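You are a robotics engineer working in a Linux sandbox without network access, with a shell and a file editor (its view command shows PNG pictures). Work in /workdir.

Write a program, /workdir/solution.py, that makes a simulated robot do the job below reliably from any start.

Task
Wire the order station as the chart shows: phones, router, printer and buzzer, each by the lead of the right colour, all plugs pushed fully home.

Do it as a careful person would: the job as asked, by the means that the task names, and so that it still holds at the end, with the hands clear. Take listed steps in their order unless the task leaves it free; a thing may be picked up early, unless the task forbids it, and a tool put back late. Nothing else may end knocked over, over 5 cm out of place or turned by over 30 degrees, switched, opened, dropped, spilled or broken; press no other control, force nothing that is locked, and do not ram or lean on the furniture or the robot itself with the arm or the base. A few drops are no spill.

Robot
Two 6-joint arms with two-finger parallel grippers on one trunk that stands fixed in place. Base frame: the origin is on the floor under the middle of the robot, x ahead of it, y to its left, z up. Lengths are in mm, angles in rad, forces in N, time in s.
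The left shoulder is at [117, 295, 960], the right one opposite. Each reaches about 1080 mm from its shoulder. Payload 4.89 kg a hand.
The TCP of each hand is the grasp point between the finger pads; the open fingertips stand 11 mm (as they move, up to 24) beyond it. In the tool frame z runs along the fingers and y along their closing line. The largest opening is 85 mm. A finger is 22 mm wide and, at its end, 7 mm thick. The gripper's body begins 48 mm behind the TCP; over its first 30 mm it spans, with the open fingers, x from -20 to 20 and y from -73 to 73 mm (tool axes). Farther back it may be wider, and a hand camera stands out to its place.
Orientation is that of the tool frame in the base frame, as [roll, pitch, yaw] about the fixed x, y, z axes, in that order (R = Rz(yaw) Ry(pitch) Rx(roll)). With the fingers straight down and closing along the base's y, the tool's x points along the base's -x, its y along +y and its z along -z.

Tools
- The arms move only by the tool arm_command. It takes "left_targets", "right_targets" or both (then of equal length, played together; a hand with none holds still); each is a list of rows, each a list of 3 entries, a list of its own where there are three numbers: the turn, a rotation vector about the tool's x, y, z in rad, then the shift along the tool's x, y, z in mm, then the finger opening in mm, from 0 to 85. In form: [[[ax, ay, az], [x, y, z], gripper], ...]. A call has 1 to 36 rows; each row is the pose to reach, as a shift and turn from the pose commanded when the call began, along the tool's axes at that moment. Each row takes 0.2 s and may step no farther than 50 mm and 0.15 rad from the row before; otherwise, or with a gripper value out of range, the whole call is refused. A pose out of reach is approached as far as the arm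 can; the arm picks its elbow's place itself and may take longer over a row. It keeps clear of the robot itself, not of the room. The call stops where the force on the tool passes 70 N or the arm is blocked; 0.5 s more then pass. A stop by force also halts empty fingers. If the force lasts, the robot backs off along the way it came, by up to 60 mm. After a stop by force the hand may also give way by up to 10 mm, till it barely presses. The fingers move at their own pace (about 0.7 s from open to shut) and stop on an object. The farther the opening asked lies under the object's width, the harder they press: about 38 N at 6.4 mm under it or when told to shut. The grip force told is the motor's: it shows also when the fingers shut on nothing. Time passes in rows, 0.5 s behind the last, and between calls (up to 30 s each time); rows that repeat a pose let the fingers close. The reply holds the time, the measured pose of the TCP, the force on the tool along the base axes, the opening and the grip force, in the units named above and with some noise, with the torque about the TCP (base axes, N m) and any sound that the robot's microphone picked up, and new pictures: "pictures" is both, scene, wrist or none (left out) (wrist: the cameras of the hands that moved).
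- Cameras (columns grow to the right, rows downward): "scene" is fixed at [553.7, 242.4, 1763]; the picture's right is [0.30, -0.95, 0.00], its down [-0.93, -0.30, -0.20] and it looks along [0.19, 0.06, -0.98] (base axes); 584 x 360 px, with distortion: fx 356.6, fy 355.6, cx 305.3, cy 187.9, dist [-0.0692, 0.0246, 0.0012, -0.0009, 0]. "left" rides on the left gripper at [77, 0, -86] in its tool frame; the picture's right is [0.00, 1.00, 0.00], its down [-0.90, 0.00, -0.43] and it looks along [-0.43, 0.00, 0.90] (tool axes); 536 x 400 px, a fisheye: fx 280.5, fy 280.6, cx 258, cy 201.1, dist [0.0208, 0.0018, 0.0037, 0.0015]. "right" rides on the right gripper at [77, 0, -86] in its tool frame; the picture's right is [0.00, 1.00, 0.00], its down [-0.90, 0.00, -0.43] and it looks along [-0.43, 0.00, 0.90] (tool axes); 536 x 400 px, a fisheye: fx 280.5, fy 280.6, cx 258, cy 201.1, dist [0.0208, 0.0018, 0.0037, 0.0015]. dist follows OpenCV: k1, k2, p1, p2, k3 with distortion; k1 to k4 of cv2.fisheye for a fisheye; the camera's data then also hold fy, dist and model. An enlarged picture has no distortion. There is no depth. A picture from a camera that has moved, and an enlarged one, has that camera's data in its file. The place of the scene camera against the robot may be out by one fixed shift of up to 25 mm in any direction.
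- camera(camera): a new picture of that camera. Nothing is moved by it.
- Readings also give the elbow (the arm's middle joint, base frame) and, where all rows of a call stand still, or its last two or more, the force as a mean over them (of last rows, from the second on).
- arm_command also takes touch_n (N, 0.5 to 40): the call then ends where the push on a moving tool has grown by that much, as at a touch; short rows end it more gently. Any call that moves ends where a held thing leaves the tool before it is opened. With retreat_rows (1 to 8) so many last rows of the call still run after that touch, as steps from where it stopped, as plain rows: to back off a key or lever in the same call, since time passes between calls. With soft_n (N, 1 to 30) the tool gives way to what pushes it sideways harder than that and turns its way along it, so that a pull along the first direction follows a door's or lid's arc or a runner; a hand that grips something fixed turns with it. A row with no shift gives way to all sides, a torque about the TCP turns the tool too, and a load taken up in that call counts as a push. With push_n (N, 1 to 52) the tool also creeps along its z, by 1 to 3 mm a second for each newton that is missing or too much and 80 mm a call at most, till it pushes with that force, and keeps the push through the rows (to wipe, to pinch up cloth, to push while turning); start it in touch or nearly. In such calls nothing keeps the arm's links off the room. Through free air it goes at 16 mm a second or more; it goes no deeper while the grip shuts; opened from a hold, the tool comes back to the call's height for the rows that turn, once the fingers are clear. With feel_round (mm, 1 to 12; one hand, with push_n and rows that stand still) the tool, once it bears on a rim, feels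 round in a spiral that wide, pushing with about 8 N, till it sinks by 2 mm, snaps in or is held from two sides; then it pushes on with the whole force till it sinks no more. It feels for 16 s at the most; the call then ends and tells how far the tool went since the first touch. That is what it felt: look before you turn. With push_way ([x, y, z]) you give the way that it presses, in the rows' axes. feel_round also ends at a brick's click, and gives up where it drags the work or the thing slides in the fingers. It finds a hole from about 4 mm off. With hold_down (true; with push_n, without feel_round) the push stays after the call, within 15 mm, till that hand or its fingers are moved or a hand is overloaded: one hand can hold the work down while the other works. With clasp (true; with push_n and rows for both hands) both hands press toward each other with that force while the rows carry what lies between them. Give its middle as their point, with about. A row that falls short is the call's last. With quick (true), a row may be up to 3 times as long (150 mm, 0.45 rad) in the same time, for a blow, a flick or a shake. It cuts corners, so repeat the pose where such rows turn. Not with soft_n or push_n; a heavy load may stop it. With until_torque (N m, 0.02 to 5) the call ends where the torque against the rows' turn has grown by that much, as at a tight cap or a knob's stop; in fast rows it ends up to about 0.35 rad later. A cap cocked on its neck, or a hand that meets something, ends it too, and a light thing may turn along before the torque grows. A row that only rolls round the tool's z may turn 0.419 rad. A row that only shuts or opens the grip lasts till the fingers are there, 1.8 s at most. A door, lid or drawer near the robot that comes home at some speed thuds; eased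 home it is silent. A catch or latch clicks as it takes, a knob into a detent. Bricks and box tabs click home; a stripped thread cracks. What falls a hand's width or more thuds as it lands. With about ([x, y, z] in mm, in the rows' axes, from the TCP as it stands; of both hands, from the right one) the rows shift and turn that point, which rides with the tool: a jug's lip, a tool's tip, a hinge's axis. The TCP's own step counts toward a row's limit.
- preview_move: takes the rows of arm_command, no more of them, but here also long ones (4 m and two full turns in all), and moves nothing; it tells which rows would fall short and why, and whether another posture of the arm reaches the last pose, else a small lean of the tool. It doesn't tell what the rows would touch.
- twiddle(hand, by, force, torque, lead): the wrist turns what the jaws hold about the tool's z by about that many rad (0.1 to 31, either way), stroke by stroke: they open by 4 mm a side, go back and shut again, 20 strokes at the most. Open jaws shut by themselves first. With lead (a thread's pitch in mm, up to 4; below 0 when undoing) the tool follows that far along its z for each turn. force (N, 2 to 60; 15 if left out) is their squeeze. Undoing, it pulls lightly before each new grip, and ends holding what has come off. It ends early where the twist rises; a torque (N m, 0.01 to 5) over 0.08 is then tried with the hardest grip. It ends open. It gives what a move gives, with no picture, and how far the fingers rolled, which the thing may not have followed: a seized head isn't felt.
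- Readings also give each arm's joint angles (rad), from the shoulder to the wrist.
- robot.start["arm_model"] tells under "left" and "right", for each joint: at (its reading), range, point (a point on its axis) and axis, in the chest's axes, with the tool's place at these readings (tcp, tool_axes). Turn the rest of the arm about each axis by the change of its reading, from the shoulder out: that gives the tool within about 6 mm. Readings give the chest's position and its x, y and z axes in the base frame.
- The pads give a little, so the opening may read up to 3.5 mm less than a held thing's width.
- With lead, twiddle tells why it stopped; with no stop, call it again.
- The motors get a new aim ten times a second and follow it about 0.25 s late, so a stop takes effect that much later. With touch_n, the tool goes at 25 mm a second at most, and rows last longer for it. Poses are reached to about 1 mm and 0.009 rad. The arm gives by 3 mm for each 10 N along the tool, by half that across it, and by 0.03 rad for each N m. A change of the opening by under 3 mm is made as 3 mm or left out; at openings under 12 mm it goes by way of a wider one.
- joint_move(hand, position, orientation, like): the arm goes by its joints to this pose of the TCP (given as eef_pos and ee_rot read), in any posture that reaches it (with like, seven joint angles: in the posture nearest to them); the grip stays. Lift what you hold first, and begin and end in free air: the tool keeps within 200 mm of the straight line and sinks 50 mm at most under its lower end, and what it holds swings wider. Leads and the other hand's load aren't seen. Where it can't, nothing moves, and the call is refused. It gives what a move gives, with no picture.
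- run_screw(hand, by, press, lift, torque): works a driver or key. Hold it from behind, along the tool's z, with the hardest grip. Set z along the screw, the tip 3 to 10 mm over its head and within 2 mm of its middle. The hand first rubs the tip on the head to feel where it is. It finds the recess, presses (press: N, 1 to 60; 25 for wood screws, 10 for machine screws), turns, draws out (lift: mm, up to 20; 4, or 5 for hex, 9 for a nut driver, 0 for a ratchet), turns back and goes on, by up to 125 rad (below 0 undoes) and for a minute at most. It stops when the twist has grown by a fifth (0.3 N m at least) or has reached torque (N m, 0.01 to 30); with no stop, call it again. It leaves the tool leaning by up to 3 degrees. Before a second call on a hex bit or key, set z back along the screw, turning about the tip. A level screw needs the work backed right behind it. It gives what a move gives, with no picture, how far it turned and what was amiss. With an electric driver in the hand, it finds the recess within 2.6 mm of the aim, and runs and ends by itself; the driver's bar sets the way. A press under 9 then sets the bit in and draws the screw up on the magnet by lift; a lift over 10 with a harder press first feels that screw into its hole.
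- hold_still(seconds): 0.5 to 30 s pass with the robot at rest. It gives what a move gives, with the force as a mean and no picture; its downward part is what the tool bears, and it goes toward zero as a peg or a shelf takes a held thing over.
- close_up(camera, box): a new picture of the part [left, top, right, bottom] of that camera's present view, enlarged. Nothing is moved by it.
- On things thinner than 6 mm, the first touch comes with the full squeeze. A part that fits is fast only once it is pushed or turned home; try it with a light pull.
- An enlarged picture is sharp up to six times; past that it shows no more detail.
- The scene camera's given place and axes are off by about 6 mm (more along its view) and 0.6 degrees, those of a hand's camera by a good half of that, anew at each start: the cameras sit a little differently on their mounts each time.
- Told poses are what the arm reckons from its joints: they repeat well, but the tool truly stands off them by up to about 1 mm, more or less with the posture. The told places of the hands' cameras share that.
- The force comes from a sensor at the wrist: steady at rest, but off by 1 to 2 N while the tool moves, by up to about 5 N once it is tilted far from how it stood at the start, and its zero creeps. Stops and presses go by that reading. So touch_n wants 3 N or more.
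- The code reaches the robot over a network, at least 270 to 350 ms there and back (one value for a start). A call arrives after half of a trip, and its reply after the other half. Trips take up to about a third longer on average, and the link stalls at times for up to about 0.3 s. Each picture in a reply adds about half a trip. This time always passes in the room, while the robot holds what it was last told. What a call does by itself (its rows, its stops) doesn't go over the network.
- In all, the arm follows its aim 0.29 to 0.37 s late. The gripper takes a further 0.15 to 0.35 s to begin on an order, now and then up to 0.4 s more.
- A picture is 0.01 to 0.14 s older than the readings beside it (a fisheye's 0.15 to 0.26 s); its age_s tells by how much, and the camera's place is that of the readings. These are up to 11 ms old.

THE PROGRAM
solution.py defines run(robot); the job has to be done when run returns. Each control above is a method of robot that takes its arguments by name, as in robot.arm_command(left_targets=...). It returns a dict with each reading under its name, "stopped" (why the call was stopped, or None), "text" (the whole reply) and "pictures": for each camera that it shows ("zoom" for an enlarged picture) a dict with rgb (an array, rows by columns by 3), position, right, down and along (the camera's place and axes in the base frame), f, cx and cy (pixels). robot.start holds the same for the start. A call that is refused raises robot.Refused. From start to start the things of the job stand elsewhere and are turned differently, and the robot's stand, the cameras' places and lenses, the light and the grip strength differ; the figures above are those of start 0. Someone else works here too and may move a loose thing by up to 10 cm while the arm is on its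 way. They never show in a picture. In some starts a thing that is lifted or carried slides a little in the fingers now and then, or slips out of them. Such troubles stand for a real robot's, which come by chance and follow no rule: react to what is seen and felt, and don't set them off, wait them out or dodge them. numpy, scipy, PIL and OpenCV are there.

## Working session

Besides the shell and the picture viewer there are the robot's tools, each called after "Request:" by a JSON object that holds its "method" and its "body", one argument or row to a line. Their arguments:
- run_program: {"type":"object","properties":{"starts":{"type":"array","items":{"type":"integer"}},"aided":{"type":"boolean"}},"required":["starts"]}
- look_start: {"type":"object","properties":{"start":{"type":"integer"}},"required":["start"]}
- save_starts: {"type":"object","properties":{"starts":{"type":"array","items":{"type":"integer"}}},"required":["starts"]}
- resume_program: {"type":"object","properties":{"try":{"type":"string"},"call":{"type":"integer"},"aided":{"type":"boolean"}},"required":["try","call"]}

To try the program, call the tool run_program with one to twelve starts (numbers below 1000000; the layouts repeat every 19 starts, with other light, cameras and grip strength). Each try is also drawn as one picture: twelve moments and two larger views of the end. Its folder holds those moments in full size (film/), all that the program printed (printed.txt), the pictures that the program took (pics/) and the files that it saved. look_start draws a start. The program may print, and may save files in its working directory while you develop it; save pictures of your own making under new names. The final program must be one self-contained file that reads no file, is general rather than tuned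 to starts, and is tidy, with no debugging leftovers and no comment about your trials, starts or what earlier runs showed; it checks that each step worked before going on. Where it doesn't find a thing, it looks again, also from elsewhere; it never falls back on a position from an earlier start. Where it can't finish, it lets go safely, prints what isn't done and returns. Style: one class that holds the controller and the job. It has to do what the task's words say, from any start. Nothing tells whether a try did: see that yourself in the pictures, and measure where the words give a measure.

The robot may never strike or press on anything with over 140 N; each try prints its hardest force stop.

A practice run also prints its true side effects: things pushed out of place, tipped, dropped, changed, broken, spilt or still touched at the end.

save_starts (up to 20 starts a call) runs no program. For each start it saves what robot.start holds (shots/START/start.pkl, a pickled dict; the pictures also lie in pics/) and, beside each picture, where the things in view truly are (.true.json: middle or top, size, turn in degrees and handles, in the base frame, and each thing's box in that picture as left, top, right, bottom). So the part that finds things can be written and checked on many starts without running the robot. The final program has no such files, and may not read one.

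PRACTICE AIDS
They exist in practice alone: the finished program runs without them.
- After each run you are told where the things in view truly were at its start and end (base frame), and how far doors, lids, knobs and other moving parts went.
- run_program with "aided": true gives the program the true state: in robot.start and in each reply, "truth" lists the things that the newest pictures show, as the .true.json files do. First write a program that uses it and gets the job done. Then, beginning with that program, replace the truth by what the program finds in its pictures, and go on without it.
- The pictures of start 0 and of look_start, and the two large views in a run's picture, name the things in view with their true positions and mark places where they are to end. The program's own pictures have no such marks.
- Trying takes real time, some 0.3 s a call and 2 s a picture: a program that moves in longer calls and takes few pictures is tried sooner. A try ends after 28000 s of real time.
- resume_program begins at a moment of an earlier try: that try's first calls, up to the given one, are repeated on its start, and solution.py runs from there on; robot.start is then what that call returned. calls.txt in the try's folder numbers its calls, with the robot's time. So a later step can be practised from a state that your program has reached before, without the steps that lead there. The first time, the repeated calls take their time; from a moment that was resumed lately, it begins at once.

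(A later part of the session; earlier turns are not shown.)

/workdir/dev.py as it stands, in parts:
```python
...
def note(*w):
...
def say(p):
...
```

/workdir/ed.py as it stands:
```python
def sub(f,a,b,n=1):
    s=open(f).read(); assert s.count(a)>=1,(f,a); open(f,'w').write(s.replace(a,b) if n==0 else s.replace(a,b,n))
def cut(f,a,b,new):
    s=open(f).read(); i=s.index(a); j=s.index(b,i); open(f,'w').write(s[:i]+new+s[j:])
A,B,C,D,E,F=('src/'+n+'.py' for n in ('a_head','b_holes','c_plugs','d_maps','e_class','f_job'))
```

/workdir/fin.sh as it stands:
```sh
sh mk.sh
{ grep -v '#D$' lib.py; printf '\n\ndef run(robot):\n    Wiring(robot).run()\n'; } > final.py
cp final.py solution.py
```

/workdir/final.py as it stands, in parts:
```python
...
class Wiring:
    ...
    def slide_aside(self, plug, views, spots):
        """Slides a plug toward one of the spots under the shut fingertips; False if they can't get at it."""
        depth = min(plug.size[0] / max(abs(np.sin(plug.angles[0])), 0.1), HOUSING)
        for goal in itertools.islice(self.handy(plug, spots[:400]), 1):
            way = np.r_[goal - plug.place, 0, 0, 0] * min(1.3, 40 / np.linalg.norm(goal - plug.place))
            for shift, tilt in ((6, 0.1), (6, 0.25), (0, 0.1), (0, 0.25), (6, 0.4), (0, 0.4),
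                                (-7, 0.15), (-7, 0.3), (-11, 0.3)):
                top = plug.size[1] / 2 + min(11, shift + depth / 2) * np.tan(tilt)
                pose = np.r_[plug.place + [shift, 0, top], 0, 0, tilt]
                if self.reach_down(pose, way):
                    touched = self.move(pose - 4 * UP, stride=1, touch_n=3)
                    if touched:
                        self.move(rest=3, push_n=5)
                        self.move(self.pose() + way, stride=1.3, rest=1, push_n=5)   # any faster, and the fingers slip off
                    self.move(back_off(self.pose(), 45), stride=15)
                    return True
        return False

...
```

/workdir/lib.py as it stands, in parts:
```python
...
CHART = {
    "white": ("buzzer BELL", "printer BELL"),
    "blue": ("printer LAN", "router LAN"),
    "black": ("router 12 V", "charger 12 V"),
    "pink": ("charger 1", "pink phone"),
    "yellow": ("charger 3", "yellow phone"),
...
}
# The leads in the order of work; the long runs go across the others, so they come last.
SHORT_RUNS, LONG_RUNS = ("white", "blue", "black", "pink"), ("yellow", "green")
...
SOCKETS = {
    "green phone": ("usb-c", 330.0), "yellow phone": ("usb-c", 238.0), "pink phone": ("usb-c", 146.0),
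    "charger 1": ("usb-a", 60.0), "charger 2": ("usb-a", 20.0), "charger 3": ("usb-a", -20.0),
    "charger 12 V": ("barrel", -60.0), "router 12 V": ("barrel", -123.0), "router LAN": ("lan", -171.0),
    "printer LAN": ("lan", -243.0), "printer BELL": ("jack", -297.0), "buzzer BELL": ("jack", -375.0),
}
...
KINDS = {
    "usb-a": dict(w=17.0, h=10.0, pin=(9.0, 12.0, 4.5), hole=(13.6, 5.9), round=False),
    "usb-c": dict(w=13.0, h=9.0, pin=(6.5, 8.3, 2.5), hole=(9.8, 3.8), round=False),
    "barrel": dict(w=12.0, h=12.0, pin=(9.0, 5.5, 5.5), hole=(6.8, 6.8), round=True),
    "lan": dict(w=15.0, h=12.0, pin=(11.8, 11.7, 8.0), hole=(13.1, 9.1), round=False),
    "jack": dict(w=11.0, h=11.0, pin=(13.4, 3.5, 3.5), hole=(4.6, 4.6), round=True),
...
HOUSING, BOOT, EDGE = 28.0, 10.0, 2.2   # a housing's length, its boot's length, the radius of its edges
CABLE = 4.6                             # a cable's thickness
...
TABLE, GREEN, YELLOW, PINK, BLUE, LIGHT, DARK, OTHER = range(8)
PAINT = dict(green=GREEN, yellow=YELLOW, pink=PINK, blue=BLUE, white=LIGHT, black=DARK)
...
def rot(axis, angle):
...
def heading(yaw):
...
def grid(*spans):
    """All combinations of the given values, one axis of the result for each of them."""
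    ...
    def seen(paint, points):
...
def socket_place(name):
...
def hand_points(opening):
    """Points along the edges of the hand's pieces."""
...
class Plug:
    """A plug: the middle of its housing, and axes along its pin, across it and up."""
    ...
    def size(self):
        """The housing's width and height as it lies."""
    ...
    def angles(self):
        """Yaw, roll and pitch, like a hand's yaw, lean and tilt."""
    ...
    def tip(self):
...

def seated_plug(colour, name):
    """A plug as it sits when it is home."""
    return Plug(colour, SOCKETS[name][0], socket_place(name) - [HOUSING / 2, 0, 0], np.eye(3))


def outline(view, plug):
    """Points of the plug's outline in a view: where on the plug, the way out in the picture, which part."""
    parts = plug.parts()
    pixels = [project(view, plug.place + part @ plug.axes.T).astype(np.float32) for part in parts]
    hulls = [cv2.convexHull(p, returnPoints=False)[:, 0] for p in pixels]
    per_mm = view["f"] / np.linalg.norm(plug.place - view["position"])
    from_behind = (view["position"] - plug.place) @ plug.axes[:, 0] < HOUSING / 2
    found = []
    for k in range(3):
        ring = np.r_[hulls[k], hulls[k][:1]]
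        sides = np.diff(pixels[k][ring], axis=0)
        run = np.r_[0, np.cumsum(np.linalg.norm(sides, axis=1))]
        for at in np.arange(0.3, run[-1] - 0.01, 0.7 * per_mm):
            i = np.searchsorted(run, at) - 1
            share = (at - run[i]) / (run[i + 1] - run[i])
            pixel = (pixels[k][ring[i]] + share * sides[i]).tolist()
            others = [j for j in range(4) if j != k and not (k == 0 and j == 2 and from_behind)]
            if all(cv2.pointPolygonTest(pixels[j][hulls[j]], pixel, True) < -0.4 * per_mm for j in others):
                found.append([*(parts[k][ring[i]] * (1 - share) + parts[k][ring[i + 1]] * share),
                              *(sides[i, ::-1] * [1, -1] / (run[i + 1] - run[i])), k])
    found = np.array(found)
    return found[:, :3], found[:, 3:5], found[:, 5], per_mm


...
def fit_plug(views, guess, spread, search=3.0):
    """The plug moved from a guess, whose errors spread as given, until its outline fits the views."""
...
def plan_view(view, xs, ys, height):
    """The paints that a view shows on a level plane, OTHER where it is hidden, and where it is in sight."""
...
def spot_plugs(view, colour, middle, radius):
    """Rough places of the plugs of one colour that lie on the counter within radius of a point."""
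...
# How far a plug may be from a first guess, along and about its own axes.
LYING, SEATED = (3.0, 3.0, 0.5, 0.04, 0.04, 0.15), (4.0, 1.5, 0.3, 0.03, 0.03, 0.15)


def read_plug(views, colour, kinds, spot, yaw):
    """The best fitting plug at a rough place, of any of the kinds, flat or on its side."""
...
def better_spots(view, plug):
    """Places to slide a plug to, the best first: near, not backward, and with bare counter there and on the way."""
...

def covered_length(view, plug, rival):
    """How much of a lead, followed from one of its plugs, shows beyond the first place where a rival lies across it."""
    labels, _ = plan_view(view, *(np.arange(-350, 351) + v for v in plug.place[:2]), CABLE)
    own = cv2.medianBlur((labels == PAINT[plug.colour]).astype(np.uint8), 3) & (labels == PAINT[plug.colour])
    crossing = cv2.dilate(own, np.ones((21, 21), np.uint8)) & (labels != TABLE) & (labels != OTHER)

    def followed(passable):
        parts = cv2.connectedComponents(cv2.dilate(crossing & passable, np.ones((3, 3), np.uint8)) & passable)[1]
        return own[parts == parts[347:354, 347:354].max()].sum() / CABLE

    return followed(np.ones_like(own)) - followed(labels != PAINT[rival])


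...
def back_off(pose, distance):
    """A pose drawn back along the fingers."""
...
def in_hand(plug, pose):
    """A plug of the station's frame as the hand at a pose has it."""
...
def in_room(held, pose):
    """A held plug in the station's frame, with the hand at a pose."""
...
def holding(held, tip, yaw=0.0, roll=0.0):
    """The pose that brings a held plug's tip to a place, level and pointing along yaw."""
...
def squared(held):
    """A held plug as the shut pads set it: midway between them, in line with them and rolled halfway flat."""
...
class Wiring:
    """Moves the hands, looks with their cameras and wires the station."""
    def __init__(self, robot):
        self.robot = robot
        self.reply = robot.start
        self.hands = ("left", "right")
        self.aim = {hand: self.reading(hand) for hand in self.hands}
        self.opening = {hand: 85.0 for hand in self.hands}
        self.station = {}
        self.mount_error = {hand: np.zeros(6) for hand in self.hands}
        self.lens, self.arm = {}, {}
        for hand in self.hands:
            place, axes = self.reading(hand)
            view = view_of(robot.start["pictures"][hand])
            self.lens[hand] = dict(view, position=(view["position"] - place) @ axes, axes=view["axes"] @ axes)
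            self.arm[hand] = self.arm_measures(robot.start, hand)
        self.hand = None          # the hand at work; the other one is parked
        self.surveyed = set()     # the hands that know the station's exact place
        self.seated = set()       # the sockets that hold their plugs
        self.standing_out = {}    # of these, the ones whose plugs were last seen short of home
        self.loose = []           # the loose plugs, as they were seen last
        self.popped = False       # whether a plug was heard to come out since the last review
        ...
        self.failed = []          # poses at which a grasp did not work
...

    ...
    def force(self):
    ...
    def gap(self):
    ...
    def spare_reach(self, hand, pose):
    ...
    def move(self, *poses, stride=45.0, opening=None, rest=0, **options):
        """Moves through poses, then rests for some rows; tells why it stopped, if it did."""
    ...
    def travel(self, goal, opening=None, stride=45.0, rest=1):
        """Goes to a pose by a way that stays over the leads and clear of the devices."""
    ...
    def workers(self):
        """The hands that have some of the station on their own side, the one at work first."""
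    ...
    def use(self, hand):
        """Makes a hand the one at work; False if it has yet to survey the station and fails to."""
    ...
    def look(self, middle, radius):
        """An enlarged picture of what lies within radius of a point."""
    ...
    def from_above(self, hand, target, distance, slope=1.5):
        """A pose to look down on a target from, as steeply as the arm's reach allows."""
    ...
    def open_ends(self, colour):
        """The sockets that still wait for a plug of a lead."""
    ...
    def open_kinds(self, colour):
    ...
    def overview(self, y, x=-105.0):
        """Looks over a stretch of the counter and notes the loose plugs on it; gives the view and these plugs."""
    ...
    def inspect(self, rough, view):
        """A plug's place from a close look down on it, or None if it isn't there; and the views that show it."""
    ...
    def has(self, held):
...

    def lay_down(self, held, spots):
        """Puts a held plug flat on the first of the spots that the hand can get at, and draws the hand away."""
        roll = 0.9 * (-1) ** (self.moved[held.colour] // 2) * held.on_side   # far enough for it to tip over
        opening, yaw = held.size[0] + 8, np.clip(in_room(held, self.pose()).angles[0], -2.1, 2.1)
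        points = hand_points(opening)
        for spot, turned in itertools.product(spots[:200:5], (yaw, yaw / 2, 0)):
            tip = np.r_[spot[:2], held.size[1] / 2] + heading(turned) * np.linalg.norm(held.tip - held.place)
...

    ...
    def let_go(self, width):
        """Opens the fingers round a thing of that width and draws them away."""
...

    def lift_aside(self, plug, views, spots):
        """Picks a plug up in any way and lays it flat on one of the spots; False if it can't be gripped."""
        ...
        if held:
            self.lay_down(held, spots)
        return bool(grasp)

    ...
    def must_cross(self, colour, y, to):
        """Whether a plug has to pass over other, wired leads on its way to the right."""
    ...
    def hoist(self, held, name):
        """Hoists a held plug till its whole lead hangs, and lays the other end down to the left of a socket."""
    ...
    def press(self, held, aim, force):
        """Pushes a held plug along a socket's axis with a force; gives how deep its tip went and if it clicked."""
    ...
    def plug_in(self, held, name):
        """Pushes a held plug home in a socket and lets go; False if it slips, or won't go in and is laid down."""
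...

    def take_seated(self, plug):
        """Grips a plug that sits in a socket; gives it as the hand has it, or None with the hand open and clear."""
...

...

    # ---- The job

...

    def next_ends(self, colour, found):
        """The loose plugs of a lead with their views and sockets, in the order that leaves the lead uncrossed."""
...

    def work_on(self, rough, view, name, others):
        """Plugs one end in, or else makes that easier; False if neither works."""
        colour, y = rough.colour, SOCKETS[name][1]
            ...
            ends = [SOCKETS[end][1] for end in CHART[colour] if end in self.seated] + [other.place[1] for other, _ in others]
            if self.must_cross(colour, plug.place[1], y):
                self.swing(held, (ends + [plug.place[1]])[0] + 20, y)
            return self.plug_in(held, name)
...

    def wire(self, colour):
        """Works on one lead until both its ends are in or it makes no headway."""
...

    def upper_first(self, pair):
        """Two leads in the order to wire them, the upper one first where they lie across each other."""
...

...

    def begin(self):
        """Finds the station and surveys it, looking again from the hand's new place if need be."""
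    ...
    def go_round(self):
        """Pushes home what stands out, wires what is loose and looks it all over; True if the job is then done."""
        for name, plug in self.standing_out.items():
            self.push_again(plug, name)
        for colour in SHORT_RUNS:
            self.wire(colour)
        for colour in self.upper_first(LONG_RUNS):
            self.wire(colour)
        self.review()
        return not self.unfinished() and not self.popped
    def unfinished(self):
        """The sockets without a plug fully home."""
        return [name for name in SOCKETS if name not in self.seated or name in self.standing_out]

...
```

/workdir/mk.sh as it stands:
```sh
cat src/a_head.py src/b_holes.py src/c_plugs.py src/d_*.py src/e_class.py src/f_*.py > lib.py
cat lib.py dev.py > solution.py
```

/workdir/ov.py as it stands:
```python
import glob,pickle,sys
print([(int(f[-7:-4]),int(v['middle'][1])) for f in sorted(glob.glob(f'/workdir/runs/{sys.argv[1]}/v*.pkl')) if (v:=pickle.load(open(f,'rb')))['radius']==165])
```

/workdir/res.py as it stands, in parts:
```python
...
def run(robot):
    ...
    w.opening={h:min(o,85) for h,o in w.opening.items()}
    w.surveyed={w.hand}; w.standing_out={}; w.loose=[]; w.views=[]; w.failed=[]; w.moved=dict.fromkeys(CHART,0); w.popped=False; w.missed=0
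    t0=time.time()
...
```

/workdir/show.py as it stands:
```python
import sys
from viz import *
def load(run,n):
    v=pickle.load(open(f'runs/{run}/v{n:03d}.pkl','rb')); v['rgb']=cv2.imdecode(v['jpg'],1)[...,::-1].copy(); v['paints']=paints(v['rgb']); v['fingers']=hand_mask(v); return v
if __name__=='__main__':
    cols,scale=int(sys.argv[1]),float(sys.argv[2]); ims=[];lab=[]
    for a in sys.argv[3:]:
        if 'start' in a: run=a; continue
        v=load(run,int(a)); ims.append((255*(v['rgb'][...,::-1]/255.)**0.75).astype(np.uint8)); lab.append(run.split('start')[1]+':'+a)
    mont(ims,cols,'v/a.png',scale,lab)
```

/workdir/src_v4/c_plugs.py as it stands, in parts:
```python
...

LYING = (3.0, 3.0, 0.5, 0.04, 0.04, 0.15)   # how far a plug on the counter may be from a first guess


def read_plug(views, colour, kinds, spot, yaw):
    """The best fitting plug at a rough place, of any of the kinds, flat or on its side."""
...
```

```bash
cd /workdir && rm -rf src_v5 && cp -r src src_v5 && cat > p3.py <<'E'
from ed import *
sub(A,'''# The leads in the order of work;''','''COLOURS = {name: colour for colour, ends in CHART.items() for name in ends}
# The leads in the order of work;''')
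cut(C,'def seated_plug(colour, name):','def outline(','''def seated_plug(name, out=0.0, yaw=0.0, pitch=0.0):
    """A plug as it sits in a socket: home, or drawn out by some way and levered about the socket's mouth."""
    kind, axes = SOCKETS[name][0], rot("ZY", [yaw, -pitch])
    out += (abs(yaw) * KINDS[kind]["w"] + abs(pitch) * KINDS[kind]["h"]) / 2
    return Plug(COLOURS[name], kind, socket_place(name) - (HOUSING / 2 + out) * axes[:, 0], axes)


''')
sub(C,'''LYING, SEATED = (3.0, 3.0, 0.5, 0.04, 0.04, 0.15), (4.0, 1.5, 0.3, 0.03, 0.03, 0.15)
''','''LYING = (3.0, 3.0, 0.5, 0.04, 0.04, 0.15)
SEATED = (4.0, 1.5, 0.3, 0.03, 0.03, 0.15)
ASKEW = (3.0, 1.5, 1.5, 0.05, 0.1, 0.1)
''')
s=open(D).read(); s=s[:s.index('def covered_length')]+'''def follow(view, plug, rival=None):
    """The places at which a lead shows, followed from one of its plugs till a rival lead lies across it."""
    xs, ys = (np.arange(-350, 351) + v for v in plug.place[:2])
    labels, _ = plan_view(view, xs, ys, CABLE)
    own = cv2.medianBlur((labels == PAINT[plug.colour]).astype(np.uint8), 3) & (labels == PAINT[plug.colour])
    passable = labels != PAINT.get(rival, -1)
    bridged = cv2.dilate(own, np.ones((21, 21), np.uint8)) & (labels != TABLE) & (labels != OTHER) & passable
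    parts = cv2.connectedComponents(cv2.dilate(bridged, np.ones((3, 3), np.uint8)) & passable)[1]
    return np.r_[[plug.place[:2]], grid(xs, ys)[(own > 0) & (parts == parts[347:354, 347:354].max())]]


def covered_length(view, plug, rival):
    """How much of a lead shows beyond the first place, from one of its plugs, where a rival lies across it."""
    return (len(follow(view, plug)) - len(follow(view, plug, rival))) / CABLE
'''
open(D,'w').write(s)
sub(E,'''self.standing_out = {}    # of these, the ones whose plugs were last seen short of home''','''self.unsettled = []       # of these, the ones whose plugs were last seen askew or short of home''')
# laying along a given way
sub(F,'''    def lay_down(self, held, spots):
        """Puts a held plug flat on the first of the spots that the hand can get at, and draws the hand away."""''','''    def lay_down(self, held, spots, yaw=None):
        """Puts a held plug flat on the first of the spots that the hand can get at, and draws the hand away."""''')
sub(F,'''        opening, yaw = held.size[0] + 8, np.clip(in_room(held, self.pose()).angles[0], -2.1, 2.1)
        points = hand_points(opening)
''','''        yaw = np.clip(in_room(held, self.pose()).angles[0] if yaw is None else yaw, -2.1, 2.1)
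        points = hand_points(held.size[0] + 8)
''')
sub(F,'def lift_aside(self, plug, views, spots):','def lift_aside(self, plug, views, spots, yaw=None):')
sub(F,'''            self.lay_down(held, spots)
        return bool(grasp)''','''            self.lay_down(held, spots, yaw)
        return bool(grasp)''')
cut(F,'    def take_seated(self, plug):','    # ---- The job','''    def take_seated(self, name):
        """Grips a plug as it sits in its socket; gives it as the hand has it, or None with the hand open and clear."""
        def grip_pose(plug):
            return np.r_[plug.place - plug.axes @ [5, 0, plug.size[1] / 2 - 1], 0, 0, 0.25 + max(plug.angles[2], 0)]

        home, views = seated_plug(name), []
        hand = next((hand for hand in self.workers() if self.spare_reach(hand, grip_pose(home)) > 5), None)
        if hand is None or not self.use(hand):
            return None
        for pose in (self.from_above(hand, home.place, 215), back_off(grip_pose(home), 45)):
            if pose is not None:
                self.travel(pose, opening=50, rest=2)
                views.append(self.look(home.place, 40))
        fits = [fit_plug(views, seated_plug(name, *way), ASKEW) for way in itertools.product((0, 5), (0, -0.3, 0.3), (0, 0.3))]
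        plug = max(fits + [replace(home, fit=0.3)], key=lambda plug: plug.fit)
        note("  sits", name, say(plug)) #D
        pose = grip_pose(plug)
        self.move(back_off(pose, 45), opening=plug.size[0] + 11 + 14 * abs(plug.angles[0]), stride=15, rest=2)
        in_line = np.r_[pose[0], home.place[1], pose[2:]]   # on the way there a finger turns the plug straight
        if not self.move(pose, in_line, stride=4, rest=1, touch_n=7):
            self.move(opening=0, rest=1)
            held = squared(in_hand(plug, self.pose()))
            note("  regrip", self.gap(), self.force().round(1)) #D
            if self.has(held):
                return held
        self.let_go(plug.size[0])
        return None

    def unplug(self, held, name):
        """Draws a held plug out of its socket; False, with the hand open and clear, if it won't come."""
        stopped = self.move(self.pose() - [30, 0, 0, 0, 0, 0], stride=2, touch_n=35)
        note("  unplug", bool(stopped), self.pose().round(1), self.gap(), self.reply["text"][-60:].replace("\\n", " ")) #D
        if stopped or not self.has(held):
            self.let_go(held.size[0])
            return False
        self.seated.remove(name)
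        self.popped = False
        return True

    def push_again(self, name):
        """Sets a plug straight in its socket and pushes it home; plugs it in anew if it won't go."""
        held, hole = self.take_seated(name), socket_place(name)
        if held is None:
            return
        self.move(holding(held, hole + [in_room(held, self.pose()).tip[0] - 1, 0, 0]), stride=1.5, rest=1)
        self.press(held, hole, 24)
        if self.press(held, hole, 16)[0] > KINDS[held.kind]["pin"][0] - 2:
            self.let_go(held.size[0])
        elif self.unplug(held, name):
            self.plug_in(held, name)

    def lay_anew(self, colour):
        """Unplugs a half wired lead, hoists it, lays its other end on the open counter and plugs it in again."""
        name = next((name for name in CHART[colour] if name in self.seated), None)
        held = name and self.take_seated(name)
        if not held or not self.unplug(held, name):
            return False
        self.hoist(held, name)
        self.plug_in(held, name)
        return True

''')
sub(F,'''    def work_on(self, rough, view, name, others):
        """Plugs one end in, or else makes that easier; False if neither works."""''','''    def work_on(self, rough, view, name, others, woven=False):
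        """Plugs one end in, or else makes that easier; False if neither works.  A woven lead is carried low."""''')
sub(F,'''            if self.must_cross(colour, plug.place[1], y):
                self.swing''','''            if self.must_cross(colour, plug.place[1], y) and not woven:
                self.swing''')
cut(F,'    def upper_first(self, pair):','    def begin(self):','''    def look_over(self, pair):
        """A view of two leads that lie side by side, and their loose ends, each with its socket and the other lead."""
        known = [plug.place[1] for plug in self.loose if plug.colour in pair]
        view, plugs = self.overview(np.clip(max(known, default=330) - 130, 0, 330))
        ends = []
        for colour, rival in (pair, pair[::-1]):
            found = sorted(((plug, view) for plug in plugs if plug.colour == colour), key=lambda item: -item[0].fit)
            ends += [(plug, name, rival) for plug, _, name in self.next_ends(colour, found[:len(self.open_ends(colour))])]
        return view, ends

    def lying_under(self, pair):
        """Those of two leads across which the other one lies."""
        if not all(self.open_ends(colour) for colour in pair):
            return set()
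        view, ends = self.look_over(pair)
        note("  shares", [(name, round(covered_length(view, plug, rival))) for plug, name, rival in ends]) #D
        return {plug.colour for plug, _, rival in ends if covered_length(view, plug, rival) > 60}

    def lift_over(self, rough, view, start, end):
        """Lifts a plug with its cable over a cable that runs from start to end, and lays it along that; False if it can't."""
        plug, views = self.inspect(rough, view)
        if plug is None:
            return False
        yaw, spots = np.arctan2(*(end - start)[::-1]), better_spots(view, plug)
        across = heading(yaw + np.pi / 2)[:2]
        beyond = (spots[:, :2] - start) @ across * np.sign((start - plug.place[:2]) @ across) > 18
        note("  over", rough.colour, start.round(), end.round(), spots[beyond][:1]) #D
        return beyond.any() and self.lift_aside(plug, views, spots[beyond], yaw)

    def unweave(self, pair):
        """Plugs in the right ends of two leads that are wound round each other, each once its cable lies on top."""
        for count in range(8):
            if self.seated.issuperset(CHART[colour][0] for colour in pair):
                return
            view, ends = self.look_over(pair)
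            rights, lefts = [], []
            for plug, name, rival in ends:
                leg = follow(view, plug, rival)
                away = np.linalg.norm(leg - plug.place[:2], axis=1)
                if name == CHART[plug.colour][0]:
                    rights.append((away.max(), leg[away.argmax()], plug, name))
                else:
                    lefts.append((plug, leg))
            if not rights:
                return
            rights.sort(key=lambda right: right[0])
            note("  weave", [(name, round(length), end.round()) for length, end, _, name in rights]) #D
            covers = [(other, view, end, plug.place[:2]) for _, end, plug, _ in rights for other, leg in lefts
                      if other.colour != plug.colour and np.linalg.norm(leg - end, axis=1).min() < 7]
            length, _, plug, name = rights[-1]
            if not (length < 160 and count < 3 and any(self.lift_over(*cover) for cover in covers)):
                self.work_on(plug, view, name, [], woven=True)

    def review(self):
        """Looks at all plugs that were pushed in; drops the missing from the list and notes those not quite home."""
        seen, self.popped = {}, False
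        for y in (-270, -30, 240):
            view, _ = self.overview(y)
            for name in self.seated if view else ():
                if abs(SOCKETS[name][1] - y) < 125:
                    seen[name] = max((fit_plug([view], seated_plug(name, *way), SEATED, 4.0)
                                      for way in ((0, 0), (7, 0), (0, -0.3), (0, 0.3))), key=lambda plug: plug.fit)
        note("review", [(name, (plug.place - socket_place(name) + [14, 0, 0]).round(1)[:2].tolist(), round(plug.fit, 2)) for name, plug in seen.items()]) #D
        self.seated -= {name for name, plug in seen.items() if plug.fit < 0.2}
        offsets = {name: (seen[name].place - seated_plug(name).place)[:2] for name in self.seated if name in seen}
        usual = np.median([np.zeros(2), *offsets.values()], 0)
        self.unsettled = sorted(name for name, (x, y) in offsets.items() if x < usual[0] - 2.4 or abs(y - usual[1]) > 2.0)

''')
sub(F,'''        for name, plug in self.standing_out.items():
            self.push_again(plug, name)
''','''        for name in self.unsettled:
            self.push_again(name)
''')
sub(F,'''        for colour in self.upper_first(LONG_RUNS):
            self.wire(colour)
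''','''        under = self.lying_under(LONG_RUNS)
        if len(under) == 2:
            self.unweave(LONG_RUNS)
            under = self.lying_under(LONG_RUNS)
        for colour in sorted(LONG_RUNS, key=lambda colour: colour in under):
            self.wire(colour)
''')
sub(F,'name in self.standing_out]','name in self.unsettled]')
sub(F,'Pushes home what stands out,','Pushes home what is unsettled,')
sub('res.py','w.standing_out={};','w.unsettled=[];')
E
python3 p3.py && sh mk.sh && cat > t_w.py <<'E'
from show import *
import lib,sys,re,glob
lib.note=print
lib.say=lambda p: f"{p.kind} {p.place.round(1)} {np.degrees(p.angles).round(0)} {p.fit:.2f}"
def test(run,n):
    v=load(run,n); w=lib.Wiring.__new__(lib.Wiring); w.seated=set(v['seated']); w.loose=[]
    plugs=[p for c in ('yellow','green') if w.open_kinds(c) for s,y in spot_plugs(v,c,v['middle'],175) if (p:=read_plug([v],c,w.open_kinds(c),s,y)).fit>0.42]
    w.overview=lambda y:(v,plugs); w.inspect=lambda r,view:(r,[view])
    class Stop(Exception): pass
    def stop(*a,**k): print('   ->',a[0].colour,a[2] if isinstance(a[2],str) else ('lift',a[3])); raise Stop
    w.lift_aside=w.work_on=stop
    print(run,n,end=''); u=w.lying_under(LONG_RUNS)
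    if len(u)==2 or len(sys.argv)>1:
        try: w.unweave(LONG_RUNS)
        except Stop: pass
if len(sys.argv)>1:
    for r,n in zip(sys.argv[1::2],sys.argv[2::2]): test(r,int(n))
else:
  for f in sorted(glob.glob('runs/023_*/log.txt')):
    t=open(f).read(); m=re.search(r'\[(\d+)\]  shares',t); test(f.split('/')[1],int(m[1]))
E
python3 t_w.py; python3 t_w.py 025_start107 5 018_start69 51 018_start60 60 2>&1 | tail -12
```

```text
023_start107 52  shares [('charger 3', 441), ('yellow phone', 342), ('charger 2', 330), ('green phone', 348)]
  weave [('charger 3', 96, array([-102.,  312.])), ('charger 2', 125, array([-69., 232.]))]
  over green [-102.  312.] [-131.  404.] [[-141.61  365.39    4.23]]
   -> green ('lift', np.float64(1.8761549068835335))
023_start76 53  shares [('charger 3', 0), ('yellow phone', 0), ('charger 2', 0), ('green phone', 0)]
023_start79 70  shares [('charger 3', 117), ('yellow phone', 111), ('charger 2', 0), ('green phone', 0)]
023_start80 61  shares [('charger 3', 0), ('yellow phone', 0), ('charger 2', 0), ('green phone', 0)]
023_start84 58  shares [('charger 3', 0), ('yellow phone', 0), ('charger 2', 0), ('green phone', 0)]
023_start85 66  shares [('charger 3', 0), ('yellow phone', 0), ('charger 2', 0), ('green phone', 0)]
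023_start88 51  shares [('charger 3', 442), ('yellow phone', 342), ('charger 2', 342), ('green phone', 368)]
  weave [('charger 3', 97, array([-102.,  311.])), ('charger 2', 127, array([-69., 230.]))]
  over green [-102.  311.] [-131.  404.] [[-142.    365.35    4.29]]
   -> green ('lift', np.float64(1.8730688253750114))
023_start89 63  shares [('charger 3', 0), ('yellow phone', 0), ('charger 2', 116), ('green phone', 0)]
023_start90 51  shares [('charger 3', 0), ('yellow phone', 0), ('charger 2', 0), ('green phone', 0)]
023_start91 61  shares [('charger 3', 0), ('yellow phone', 0), ('charger 2', 0), ('green phone', 0)]
023_start93 54  shares [('charger 3', 302), ('yellow phone', 348), ('charger 2', 0), ('green phone', 0)]
023_start94 84  shares [('charger 3', 0), ('yellow phone', 0), ('green phone', 0), ('charger 2', 0)]
025_start107 5  shares [('charger 3', 306), ('yellow phone', 340), ('charger 2', 73), ('green phone', 56)]
  weave [('charger 2', 126, array([-70., 232.])), ('charger 3', 222, array([-81., 188.]))]
   -> yellow charger 3
018_start69 51  shares [('charger 3', 111), ('yellow phone', 0), ('charger 2', 15), ('green phone', 2)]
  weave [('charger 3', 96, array([-102.,  312.])), ('charger 2', 125, array([-69., 232.]))]
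  over green [-102.  312.] [-131.  403.] [[-141.63  364.51    4.27]]
   -> green ('lift', np.float64(1.8793026225268097))
018_start60 60  shares [('charger 3', 4)]
  weave [('charger 3', 38, array([-120.,  277.]))]
   -> yellow charger 3
```

```bash
cd /workdir && cat > e9.py <<'E'
def experiment(w):
    w.opening[w.hand]=85
    w.overview(330)
    for _ in range(3):
        if w.go_round(): break
    w.overview(200)
E
sed -i "s/elif w\[0\]=='shares': out+='\\\\n'+l/elif w[0] in ('shares','weave','over','sits'): out+='\\\\n'+str(n)+' '+l/" lg2.py; python3 res.py e9.py 023_start107 52
```

```text
023_start107 call 182 time 380.0
```

Request:
{"method": "resume_program", "body": {
  "try": "023_start107",
  "call": 182
}}

```text
start 107: the program ran to its end; ended at 624 s after 105 calls; force stops 0; side effects: none; picture: runs/026_start107/film.png
truly, at the start (base frame, mm): green lead middle [718.0, 582.0, 744.0]; green plug middle [769.0, 700.0, 745.0], turned -7.0 degrees; green plug middle [727.0, 709.0, 745.0], turned -12.0 degrees; yellow lead middle [699.0, 623.0, 744.0]; yellow plug middle [684.0, 748.0, 745.0], turned 18.0 degrees; yellow plug middle [640.0, 739.0, 744.0], turned 11.0 degrees; pink lead middle [731.0, 211.0, 743.0]; pink plug middle [739.0, 320.0, 745.0], turned -3.0 degrees; pink plug middle [695.0, 320.0, 744.0], turned -3.0 degrees; black lead middle [682.0, 316.0, 742.0]; black plug middle [739.0, 432.0, 746.0], turned -16.0 degrees; black plug middle [697.0, 444.0, 746.0], turned -16.0 degrees; blue lead middle [716.0, -17.0, 744.0]; blue plug middle [770.0, 107.0, 746.0], turned -23.0 degrees; blue plug middle [740.0, 103.0, 746.0], turned -21.0 degrees; white lead middle [674.0, 9.0, 742.0]
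truly, at the end (base frame, mm): green lead middle [706.0, 519.0, 759.0]; green plug middle [800.0, 365.0, 780.0], turned -90.0 degrees; green plug middle [799.0, 675.0, 780.0], turned -90.0 degrees; yellow lead middle [721.0, 473.0, 773.0]; yellow plug middle [800.0, 325.0, 780.0], turned -90.0 degrees; yellow plug middle [799.0, 583.0, 780.0], turned 90.0 degrees; pink lead middle [698.0, 414.0, 754.0]; pink plug middle [800.0, 405.0, 780.0], turned -90.0 degrees; pink plug middle [799.0, 491.0, 780.0], turned -90.0 degrees; black lead middle [706.0, 316.0, 760.0]; black plug middle [801.0, 222.0, 779.0], turned -90.0 degrees; black plug middle [801.0, 285.0, 780.0], turned -90.0 degrees; blue lead middle [676.0, 140.0, 758.0]; blue plug middle [802.0, 102.0, 780.0], turned -90.0 degrees; blue plug middle [802.0, 174.0, 780.0], turned -90.0 degrees; white lead middle [676.0, 13.0, 758.0]
```

```bash
cd /workdir; python3 lg2.py 026_start107 | cut -c1-210; python3 ov.py 026_start107
```

```text
2 shares [charger 3 442 yellow phone 208 charger 2 324 green phone 343]
3 weave [charger 3 96 [-102. 312.] charger 2 126 [-70. 231.]]
4 over green [-102. 312.] [-131. 404.] [[-141.72149108 365.25108344 4.11448457]] GL0.68 GL0.0 g lay[-142 365]
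6 weave [charger 2 126 [-70. 231.] charger 3 222 [-80. 188.]] G0.41 G0.35 g OK
11 weave [charger 2 229 [-120. 139.]] G0.56 G0.24 g OK
16 shares [yellow phone 0 green phone 159]
17 yel usb-c(-177,369,4;91°.90) G1.09 G0.1 g OK
22 gre usb-c(-141,352,4;77°.83) G1.48 G0.24 g OK
29 review router 12 V:2.6,-0.6/0.39
END [] 623.3 real 440
[(1, 330), (2, 273), (3, 273), (6, 273), (11, 265), (16, 239), (17, 369), (22, 352), (27, -270), (28, -30), (29, 240), (30, 200)]
```

```bash
cd /workdir && python3 show.py 4 0.55 026_start107 6 11 16 30; cat > e10.py <<'E'
def experiment(w):
    w.opening[w.hand]=85
    w.review()
    for _ in range(3):
        if w.go_round(): break
    w.overview(200)
E
python3 res.py e10.py 023_start76 78
```

```text
023_start76 call 282 time 653.6
```

View /workdir/v/a.png

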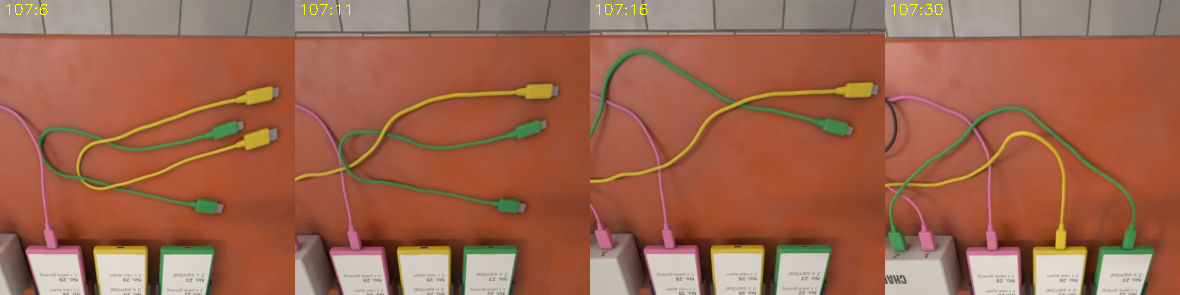

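Request:
{"method": "resume_program", "body": {
  "try": "023_start76",
  "call": 282
}}

```text
start 76: the program ran to its end; ended at 721 s after 33 calls; force stops 0; side effects: none; picture: runs/027_start76/film.png
truly, at the start (base frame, mm): green lead middle [765.0, 518.0, 742.0]; green plug middle [795.0, 638.0, 745.0], turned 24.0 degrees; green plug middle [755.0, 619.0, 744.0], turned 24.0 degrees; yellow lead middle [639.0, 493.0, 742.0]; yellow plug middle [691.0, 611.0, 745.0], turned -14.0 degrees; yellow plug middle [648.0, 621.0, 744.0], turned -14.0 degrees; pink lead middle [762.0, 224.0, 743.0]; pink plug middle [739.0, 352.0, 745.0], turned 18.0 degrees; pink plug middle [701.0, 335.0, 745.0], turned 20.0 degrees; black lead middle [739.0, 303.0, 743.0]; black plug middle [767.0, 428.0, 746.0], turned 1.0 degrees; black plug middle [723.0, 431.0, 746.0], turned -4.0 degrees; blue lead middle [725.0, -25.0, 742.0]; blue plug middle [774.0, 96.0, 746.0], turned -12.0 degrees; blue plug middle [731.0, 105.0, 746.0], turned -12.0 degrees; white lead middle [639.0, -2.0, 742.0]
truly, at the end (base frame, mm): green lead middle [706.0, 523.0, 759.0]; green plug middle [800.0, 365.0, 780.0], turned -90.0 degrees; green plug middle [799.0, 675.0, 780.0], turned -90.0 degrees; yellow lead middle [693.0, 453.0, 759.0]; yellow plug middle [800.0, 325.0, 780.0], turned -90.0 degrees; yellow plug middle [799.0, 583.0, 780.0], turned -90.0 degrees; pink lead middle [742.0, 372.0, 766.0]; pink plug middle [800.0, 405.0, 780.0], turned -90.0 degrees; pink plug middle [799.0, 491.0, 780.0], turned -90.0 degrees; black lead middle [722.0, 280.0, 757.0]; black plug middle [801.0, 222.0, 780.0], turned -90.0 degrees; black plug middle [801.0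, 285.0, 780.0], turned -90.0 degrees; blue lead middle [676.0, 143.0, 758.0]; blue plug middle [802.0, 102.0, 780.0], turned -90.0 degrees; blue plug middle [802.0, 174.0, 780.0], turned -90.0 degrees; white lead middle [676.0, 14.0, 759.0]
```

```bash
cd /workdir; grep -v review runs/027_start76/log.txt | cut -c1-150;  python3 lg2.py 027_start76 | grep review; python3 ov.py 027_start76
```

```text
[4][5]  sits pink phone usb-c [-16.1 139.8  38.2] [21. -2.  6.] 0.87
  regrip 13.3 [-0.8  0.5  0.4]
STOPPED pop [-23. 146.  37.   0.   0.   0.]
  press 24 True True [9.4 1.3 0.1] [-3.8  1.8  1.8]
  press 16 True False [9.4 1.3 0.2] [-2.6  4.   0.4]
[12]END [] 720.0 real 128
3 review router 12 V:0.4,-0.3/0.32 pink phone:-3.1,-5.7/0.69
8 review router 12 V:0.3,0.2/0.29
11 review router 12 V:0.7,-0.0/0.31
[(1, -270), (2, -30), (3, 240), (6, -270), (7, -30), (8, 240), (9, -270), (10, -30), (11, 240), (12, 200)]
```

```bash
cd /workdir && python3 - <<'E'
import glob,re,numpy as np
rows=[]
num=r'\s*(-?[\d.]+)'
for f in sorted(glob.glob('runs/018_*/log.txt')+glob.glob('runs/023_*/log.txt')+glob.glob('runs/024_*/log.txt')):
    if 'start88' in f or 'start69' in f or '023_start107' in f: continue
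    L=open(f).read().replace('np.float64','').split('\n')
    for i,l in enumerate(L):
        m=re.search(r'slide (\S+) (\S+) to \['+num+num,l)
        if not m: continue
        goal=np.array([float(m[3]),float(m[4])])
        s=next(x for x in L[i::-1] if ' seen ' in x); s=re.search(r'seen (\S+)( SIDE)? \['+num+num+num+r'\s*\] \['+num,s)
        p=np.array([float(s[3]),float(s[4])]); yaw=np.radians(float(s[6])); best=None
        for x in L[i+1:i+60]:
            if re.search(r"\['|seen|in the way",x):
                c=[(np.array([float(a),float(b)])) for k,a,b in re.findall(r"(usb-a|usb-c|lan|jack|barrel)(?: SIDE)? \["+num+num,x) if k==s[1] and np.hypot(float(a)-p[0],float(b)-p[1])<62]
                if c: best=min(c,key=lambda q:np.linalg.norm(q-goal)); break
        if best is None: continue
        d=(goal-p)/np.linalg.norm(goal-p); a=np.array([np.cos(yaw),np.sin(yaw)])
        rows.append((round(d@a,2),f[9:-8],s[1],bool(s[2]),p.round().astype(int).tolist(),int(np.degrees(yaw)),m[1],m[2],'want',round(np.linalg.norm(goal-p)),'got',round((best-p)@d),'dx',round((best-p)[0])))
for r in sorted(rows): print(*r)
E
```

```text
-0.9 start72 usb-a False [-40, 357] 59 6 0.1 want 18 got 18 dx -16
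-0.84 start79 jack False [-127, -308] 90 6 0.1 want 19 got 17 dx -6
-0.82 start67 lan False [-119, -202] 91 6 0.1 want 18 got 9 dx 4
-0.8 start68 usb-a False [-18, 382] 56 6 0.4 want 31 got 30 dx -30
-0.76 start94 usb-a False [-98, 172] -23 6 0.1 want 22 got 26 dx -10
-0.7 start91 usb-a False [-39, 357] 59 6 0.1 want 20 got 23 dx -23
-0.29 start94 usb-a False [-32, 2] 99 6 0.1 want 45 got -2 dx 5
-0.19 start58 usb-a False [-21, 282] 43 6 0.1 want 43 got 16 dx -14
-0.14 start58 lan False [-50, -217] 81 6 0.1 want 25 got -29 dx 29
-0.14 start79 jack False [-32, -312] 82 6 0.1 want 70 got 51 dx -51
-0.13 start75 usb-a False [-42, 6] 113 6 0.1 want 40 got 23 dx -20
-0.11 start94 usb-a False [-41, 6] 113 6 0.1 want 40 got -4 dx 6
-0.07 start60 jack False [-30, -311] 82 6 0.1 want 70 got 48 dx -48
-0.02 start107 usb-a False [-46, 337] 83 0 0.25 want 45 got 8 dx -8
-0.02 start94 usb-a False [-35, 3] 103 6 0.1 want 41 got -3 dx 3
-0.0 start91 usb-a False [-25, -19] 52 6 0.1 want 57 got 33 dx -25
0.01 start93 usb-a False [-16, 386] 80 6 0.1 want 56 got 3 dx -3
0.03 start72 usb-a False [-25, -18] 51 6 0.1 want 46 got 39 dx -31
0.04 start64 usb-c False [-23, 357] 63 6 0.1 want 52 got 27 dx -24
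0.08 start107 usb-a False [-54, 339] 86 6 0.1 want 35 got 8 dx -8
0.1 start107 usb-a False [-63, 340] 87 6 0.1 want 30 got 8 dx -8
0.11 start62 jack False [-125, -312] 62 6 0.1 want 18 got 2 dx -2
0.14 start84 lan False [-47, -244] 75 6 0.1 want 27 got -1 dx 2
0.22 start79 jack False [-102, -311] 92 6 0.1 want 20 got 28 dx 27
0.35 start89 usb-c False [-34, 364] 110 6 0.1 want 35 got 12 dx -12
0.36 start84 usb-a False [-7, 387] 76 6 0.1 want 79 got 7 dx -5
0.44 start84 usb-a False [-8, 382] 74 0 0.25 want 75 got 3 dx 1
0.45 start85 lan False [-101, -276] 83 6 0.1 want 19 got 6 dx -3
0.53 start76 usb-a False [-74, 66] 121 6 0.1 want 35 got -1 dx 1
0.6 start62 usb-a False [-71, -56] 143 6 0.1 want 55 got 34 dx -4
0.62 start59 barrel False [-132, -44] 72 6 0.1 want 18 got 14 dx -6
0.62 start80 lan False [-102, -261] 72 6 0.1 want 17 got 11 dx -3
0.65 start84 usb-a False [-10, 369] 76 0 0.25 want 86 got 10 dx 2
0.7 start75 usb-a False [-41, -35] 94 6 0.1 want 39 got 17 dx -11
0.71 start94 usb-a False [-42, -35] 95 6 0.1 want 39 got 15 dx -9
0.74 start80 lan False [-44, -292] 68 6 0.1 want 86 got 38 dx -13
0.75 start85 barrel False [-128, -47] 67 6 0.1 want 22 got 28 dx 25
0.75 start89 barrel False [-135, 63] 83 6 0.1 want 19 got 15 dx -4
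0.76 start85 lan False [-44, -293] 74 6 0.1 want 71 got 28 dx -8
0.78 start64 lan False [-58, -281] 85 6 0.1 want 37 got 28 dx -11
0.82 start72 usb-a False [-134, 292] 87 6 0.1 want 18 got 20 dx -13
0.82 start84 usb-a False [-67, -29] 69 6 0.1 want 20 got 25 dx -7
0.82 start93 usb-a False [-46, -27] 74 6 0.1 want 74 got 39 dx -14
0.84 start63 usb-a False [-12, 353] 113 0 0.1 want 72 got 27 dx -20
0.85 start64 usb-c False [-190, 266] 91 6 0.1 want 70 got 37 dx 21
0.87 start60 usb-a False [-48, -43] 80 6 0.1 want 75 got 34 dx -12
0.87 start93 usb-a False [-47, 310] 76 6 0.1 want 21 got 25 dx -7
0.88 start63 lan False [-52, -284] 82 6 0.1 want 74 got 38 dx -13
0.88 start75 barrel False [-60, 76] 95 6 0.1 want 19 got 19 dx -9
0.88 start94 usb-a False [-56, 322] 75 6 0.1 want 67 got 19 dx 8
0.89 start62 barrel False [-26, 192] 105 6 0.1 want 67 got 35 dx -22
0.89 start76 usb-a False [-20, 294] 114 6 0.1 want 65 got 39 dx -31
0.89 start79 usb-a False [-48, -42] 82 6 0.1 want 74 got 37 dx -12
0.89 start94 barrel False [-60, 76] 96 6 0.1 want 19 got 19 dx -9
0.9 start89 jack False [-69, -319] 99 6 0.1 want 18 got 21 dx -11
0.91 start58 usb-c False [-61, 272] 99 6 0.1 want 18 got 30 dx -37
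0.91 start72 lan False [-31, -205] 108 6 0.1 want 67 got 39 dx -26
0.91 start91 lan False [-30, -205] 108 6 0.1 want 67 got 39 dx -26
0.92 start64 usb-a False [65, 397] 59 6 0.25 want 35 got 28 dx 0
0.92 start90 usb-c False [-183, 284] 73 6 0.1 want 46 got 35 dx 25
0.94 start85 usb-a False [4, 388] 80 6 0.1 want 26 got 32 dx -6
0.95 start75 usb-a False [-49, 243] 92 6 0.1 want 42 got 34 dx -15
0.95 start94 usb-a False [-49, 243] 92 6 0.1 want 43 got 37 dx -12
0.96 start91 usb-a False [-134, 292] 87 6 0.1 want 21 got 19 dx -6
0.97 start63 usb-c False [-186, 236] 80 6 0.1 want 88 got 35 dx 18
1.0 start80 usb-c False [-177, 278] 62 6 0.1 want 47 got 34 dx 19
```

```bash
cd /workdir && python3 - <<'E'
from ed import *
sub(F,'''        depth = min(plug.size[0] / max(''','''        if self.moved[plug.colour] > 1:   # across the plug the fingers slip off more easily than along it
            ways = spots - plug.place
            spots = spots[abs(ways @ heading(plug.angles[0])) > 0.7 * np.linalg.norm(ways, axis=1)]
        depth = min(plug.size[0] / max(''')
sub(F,'self.seated.remove(name)','self.seated.discard(name)')
E
sh fin.sh; python3 lint.py final.py; sh mk.sh; python3 -m py_compile solution.py
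```

```text
never called __init__
push_aside unused {'views'}
slide_aside unused {'views'}
long [(1284, 127), (1434, 126)] lines 1530
```

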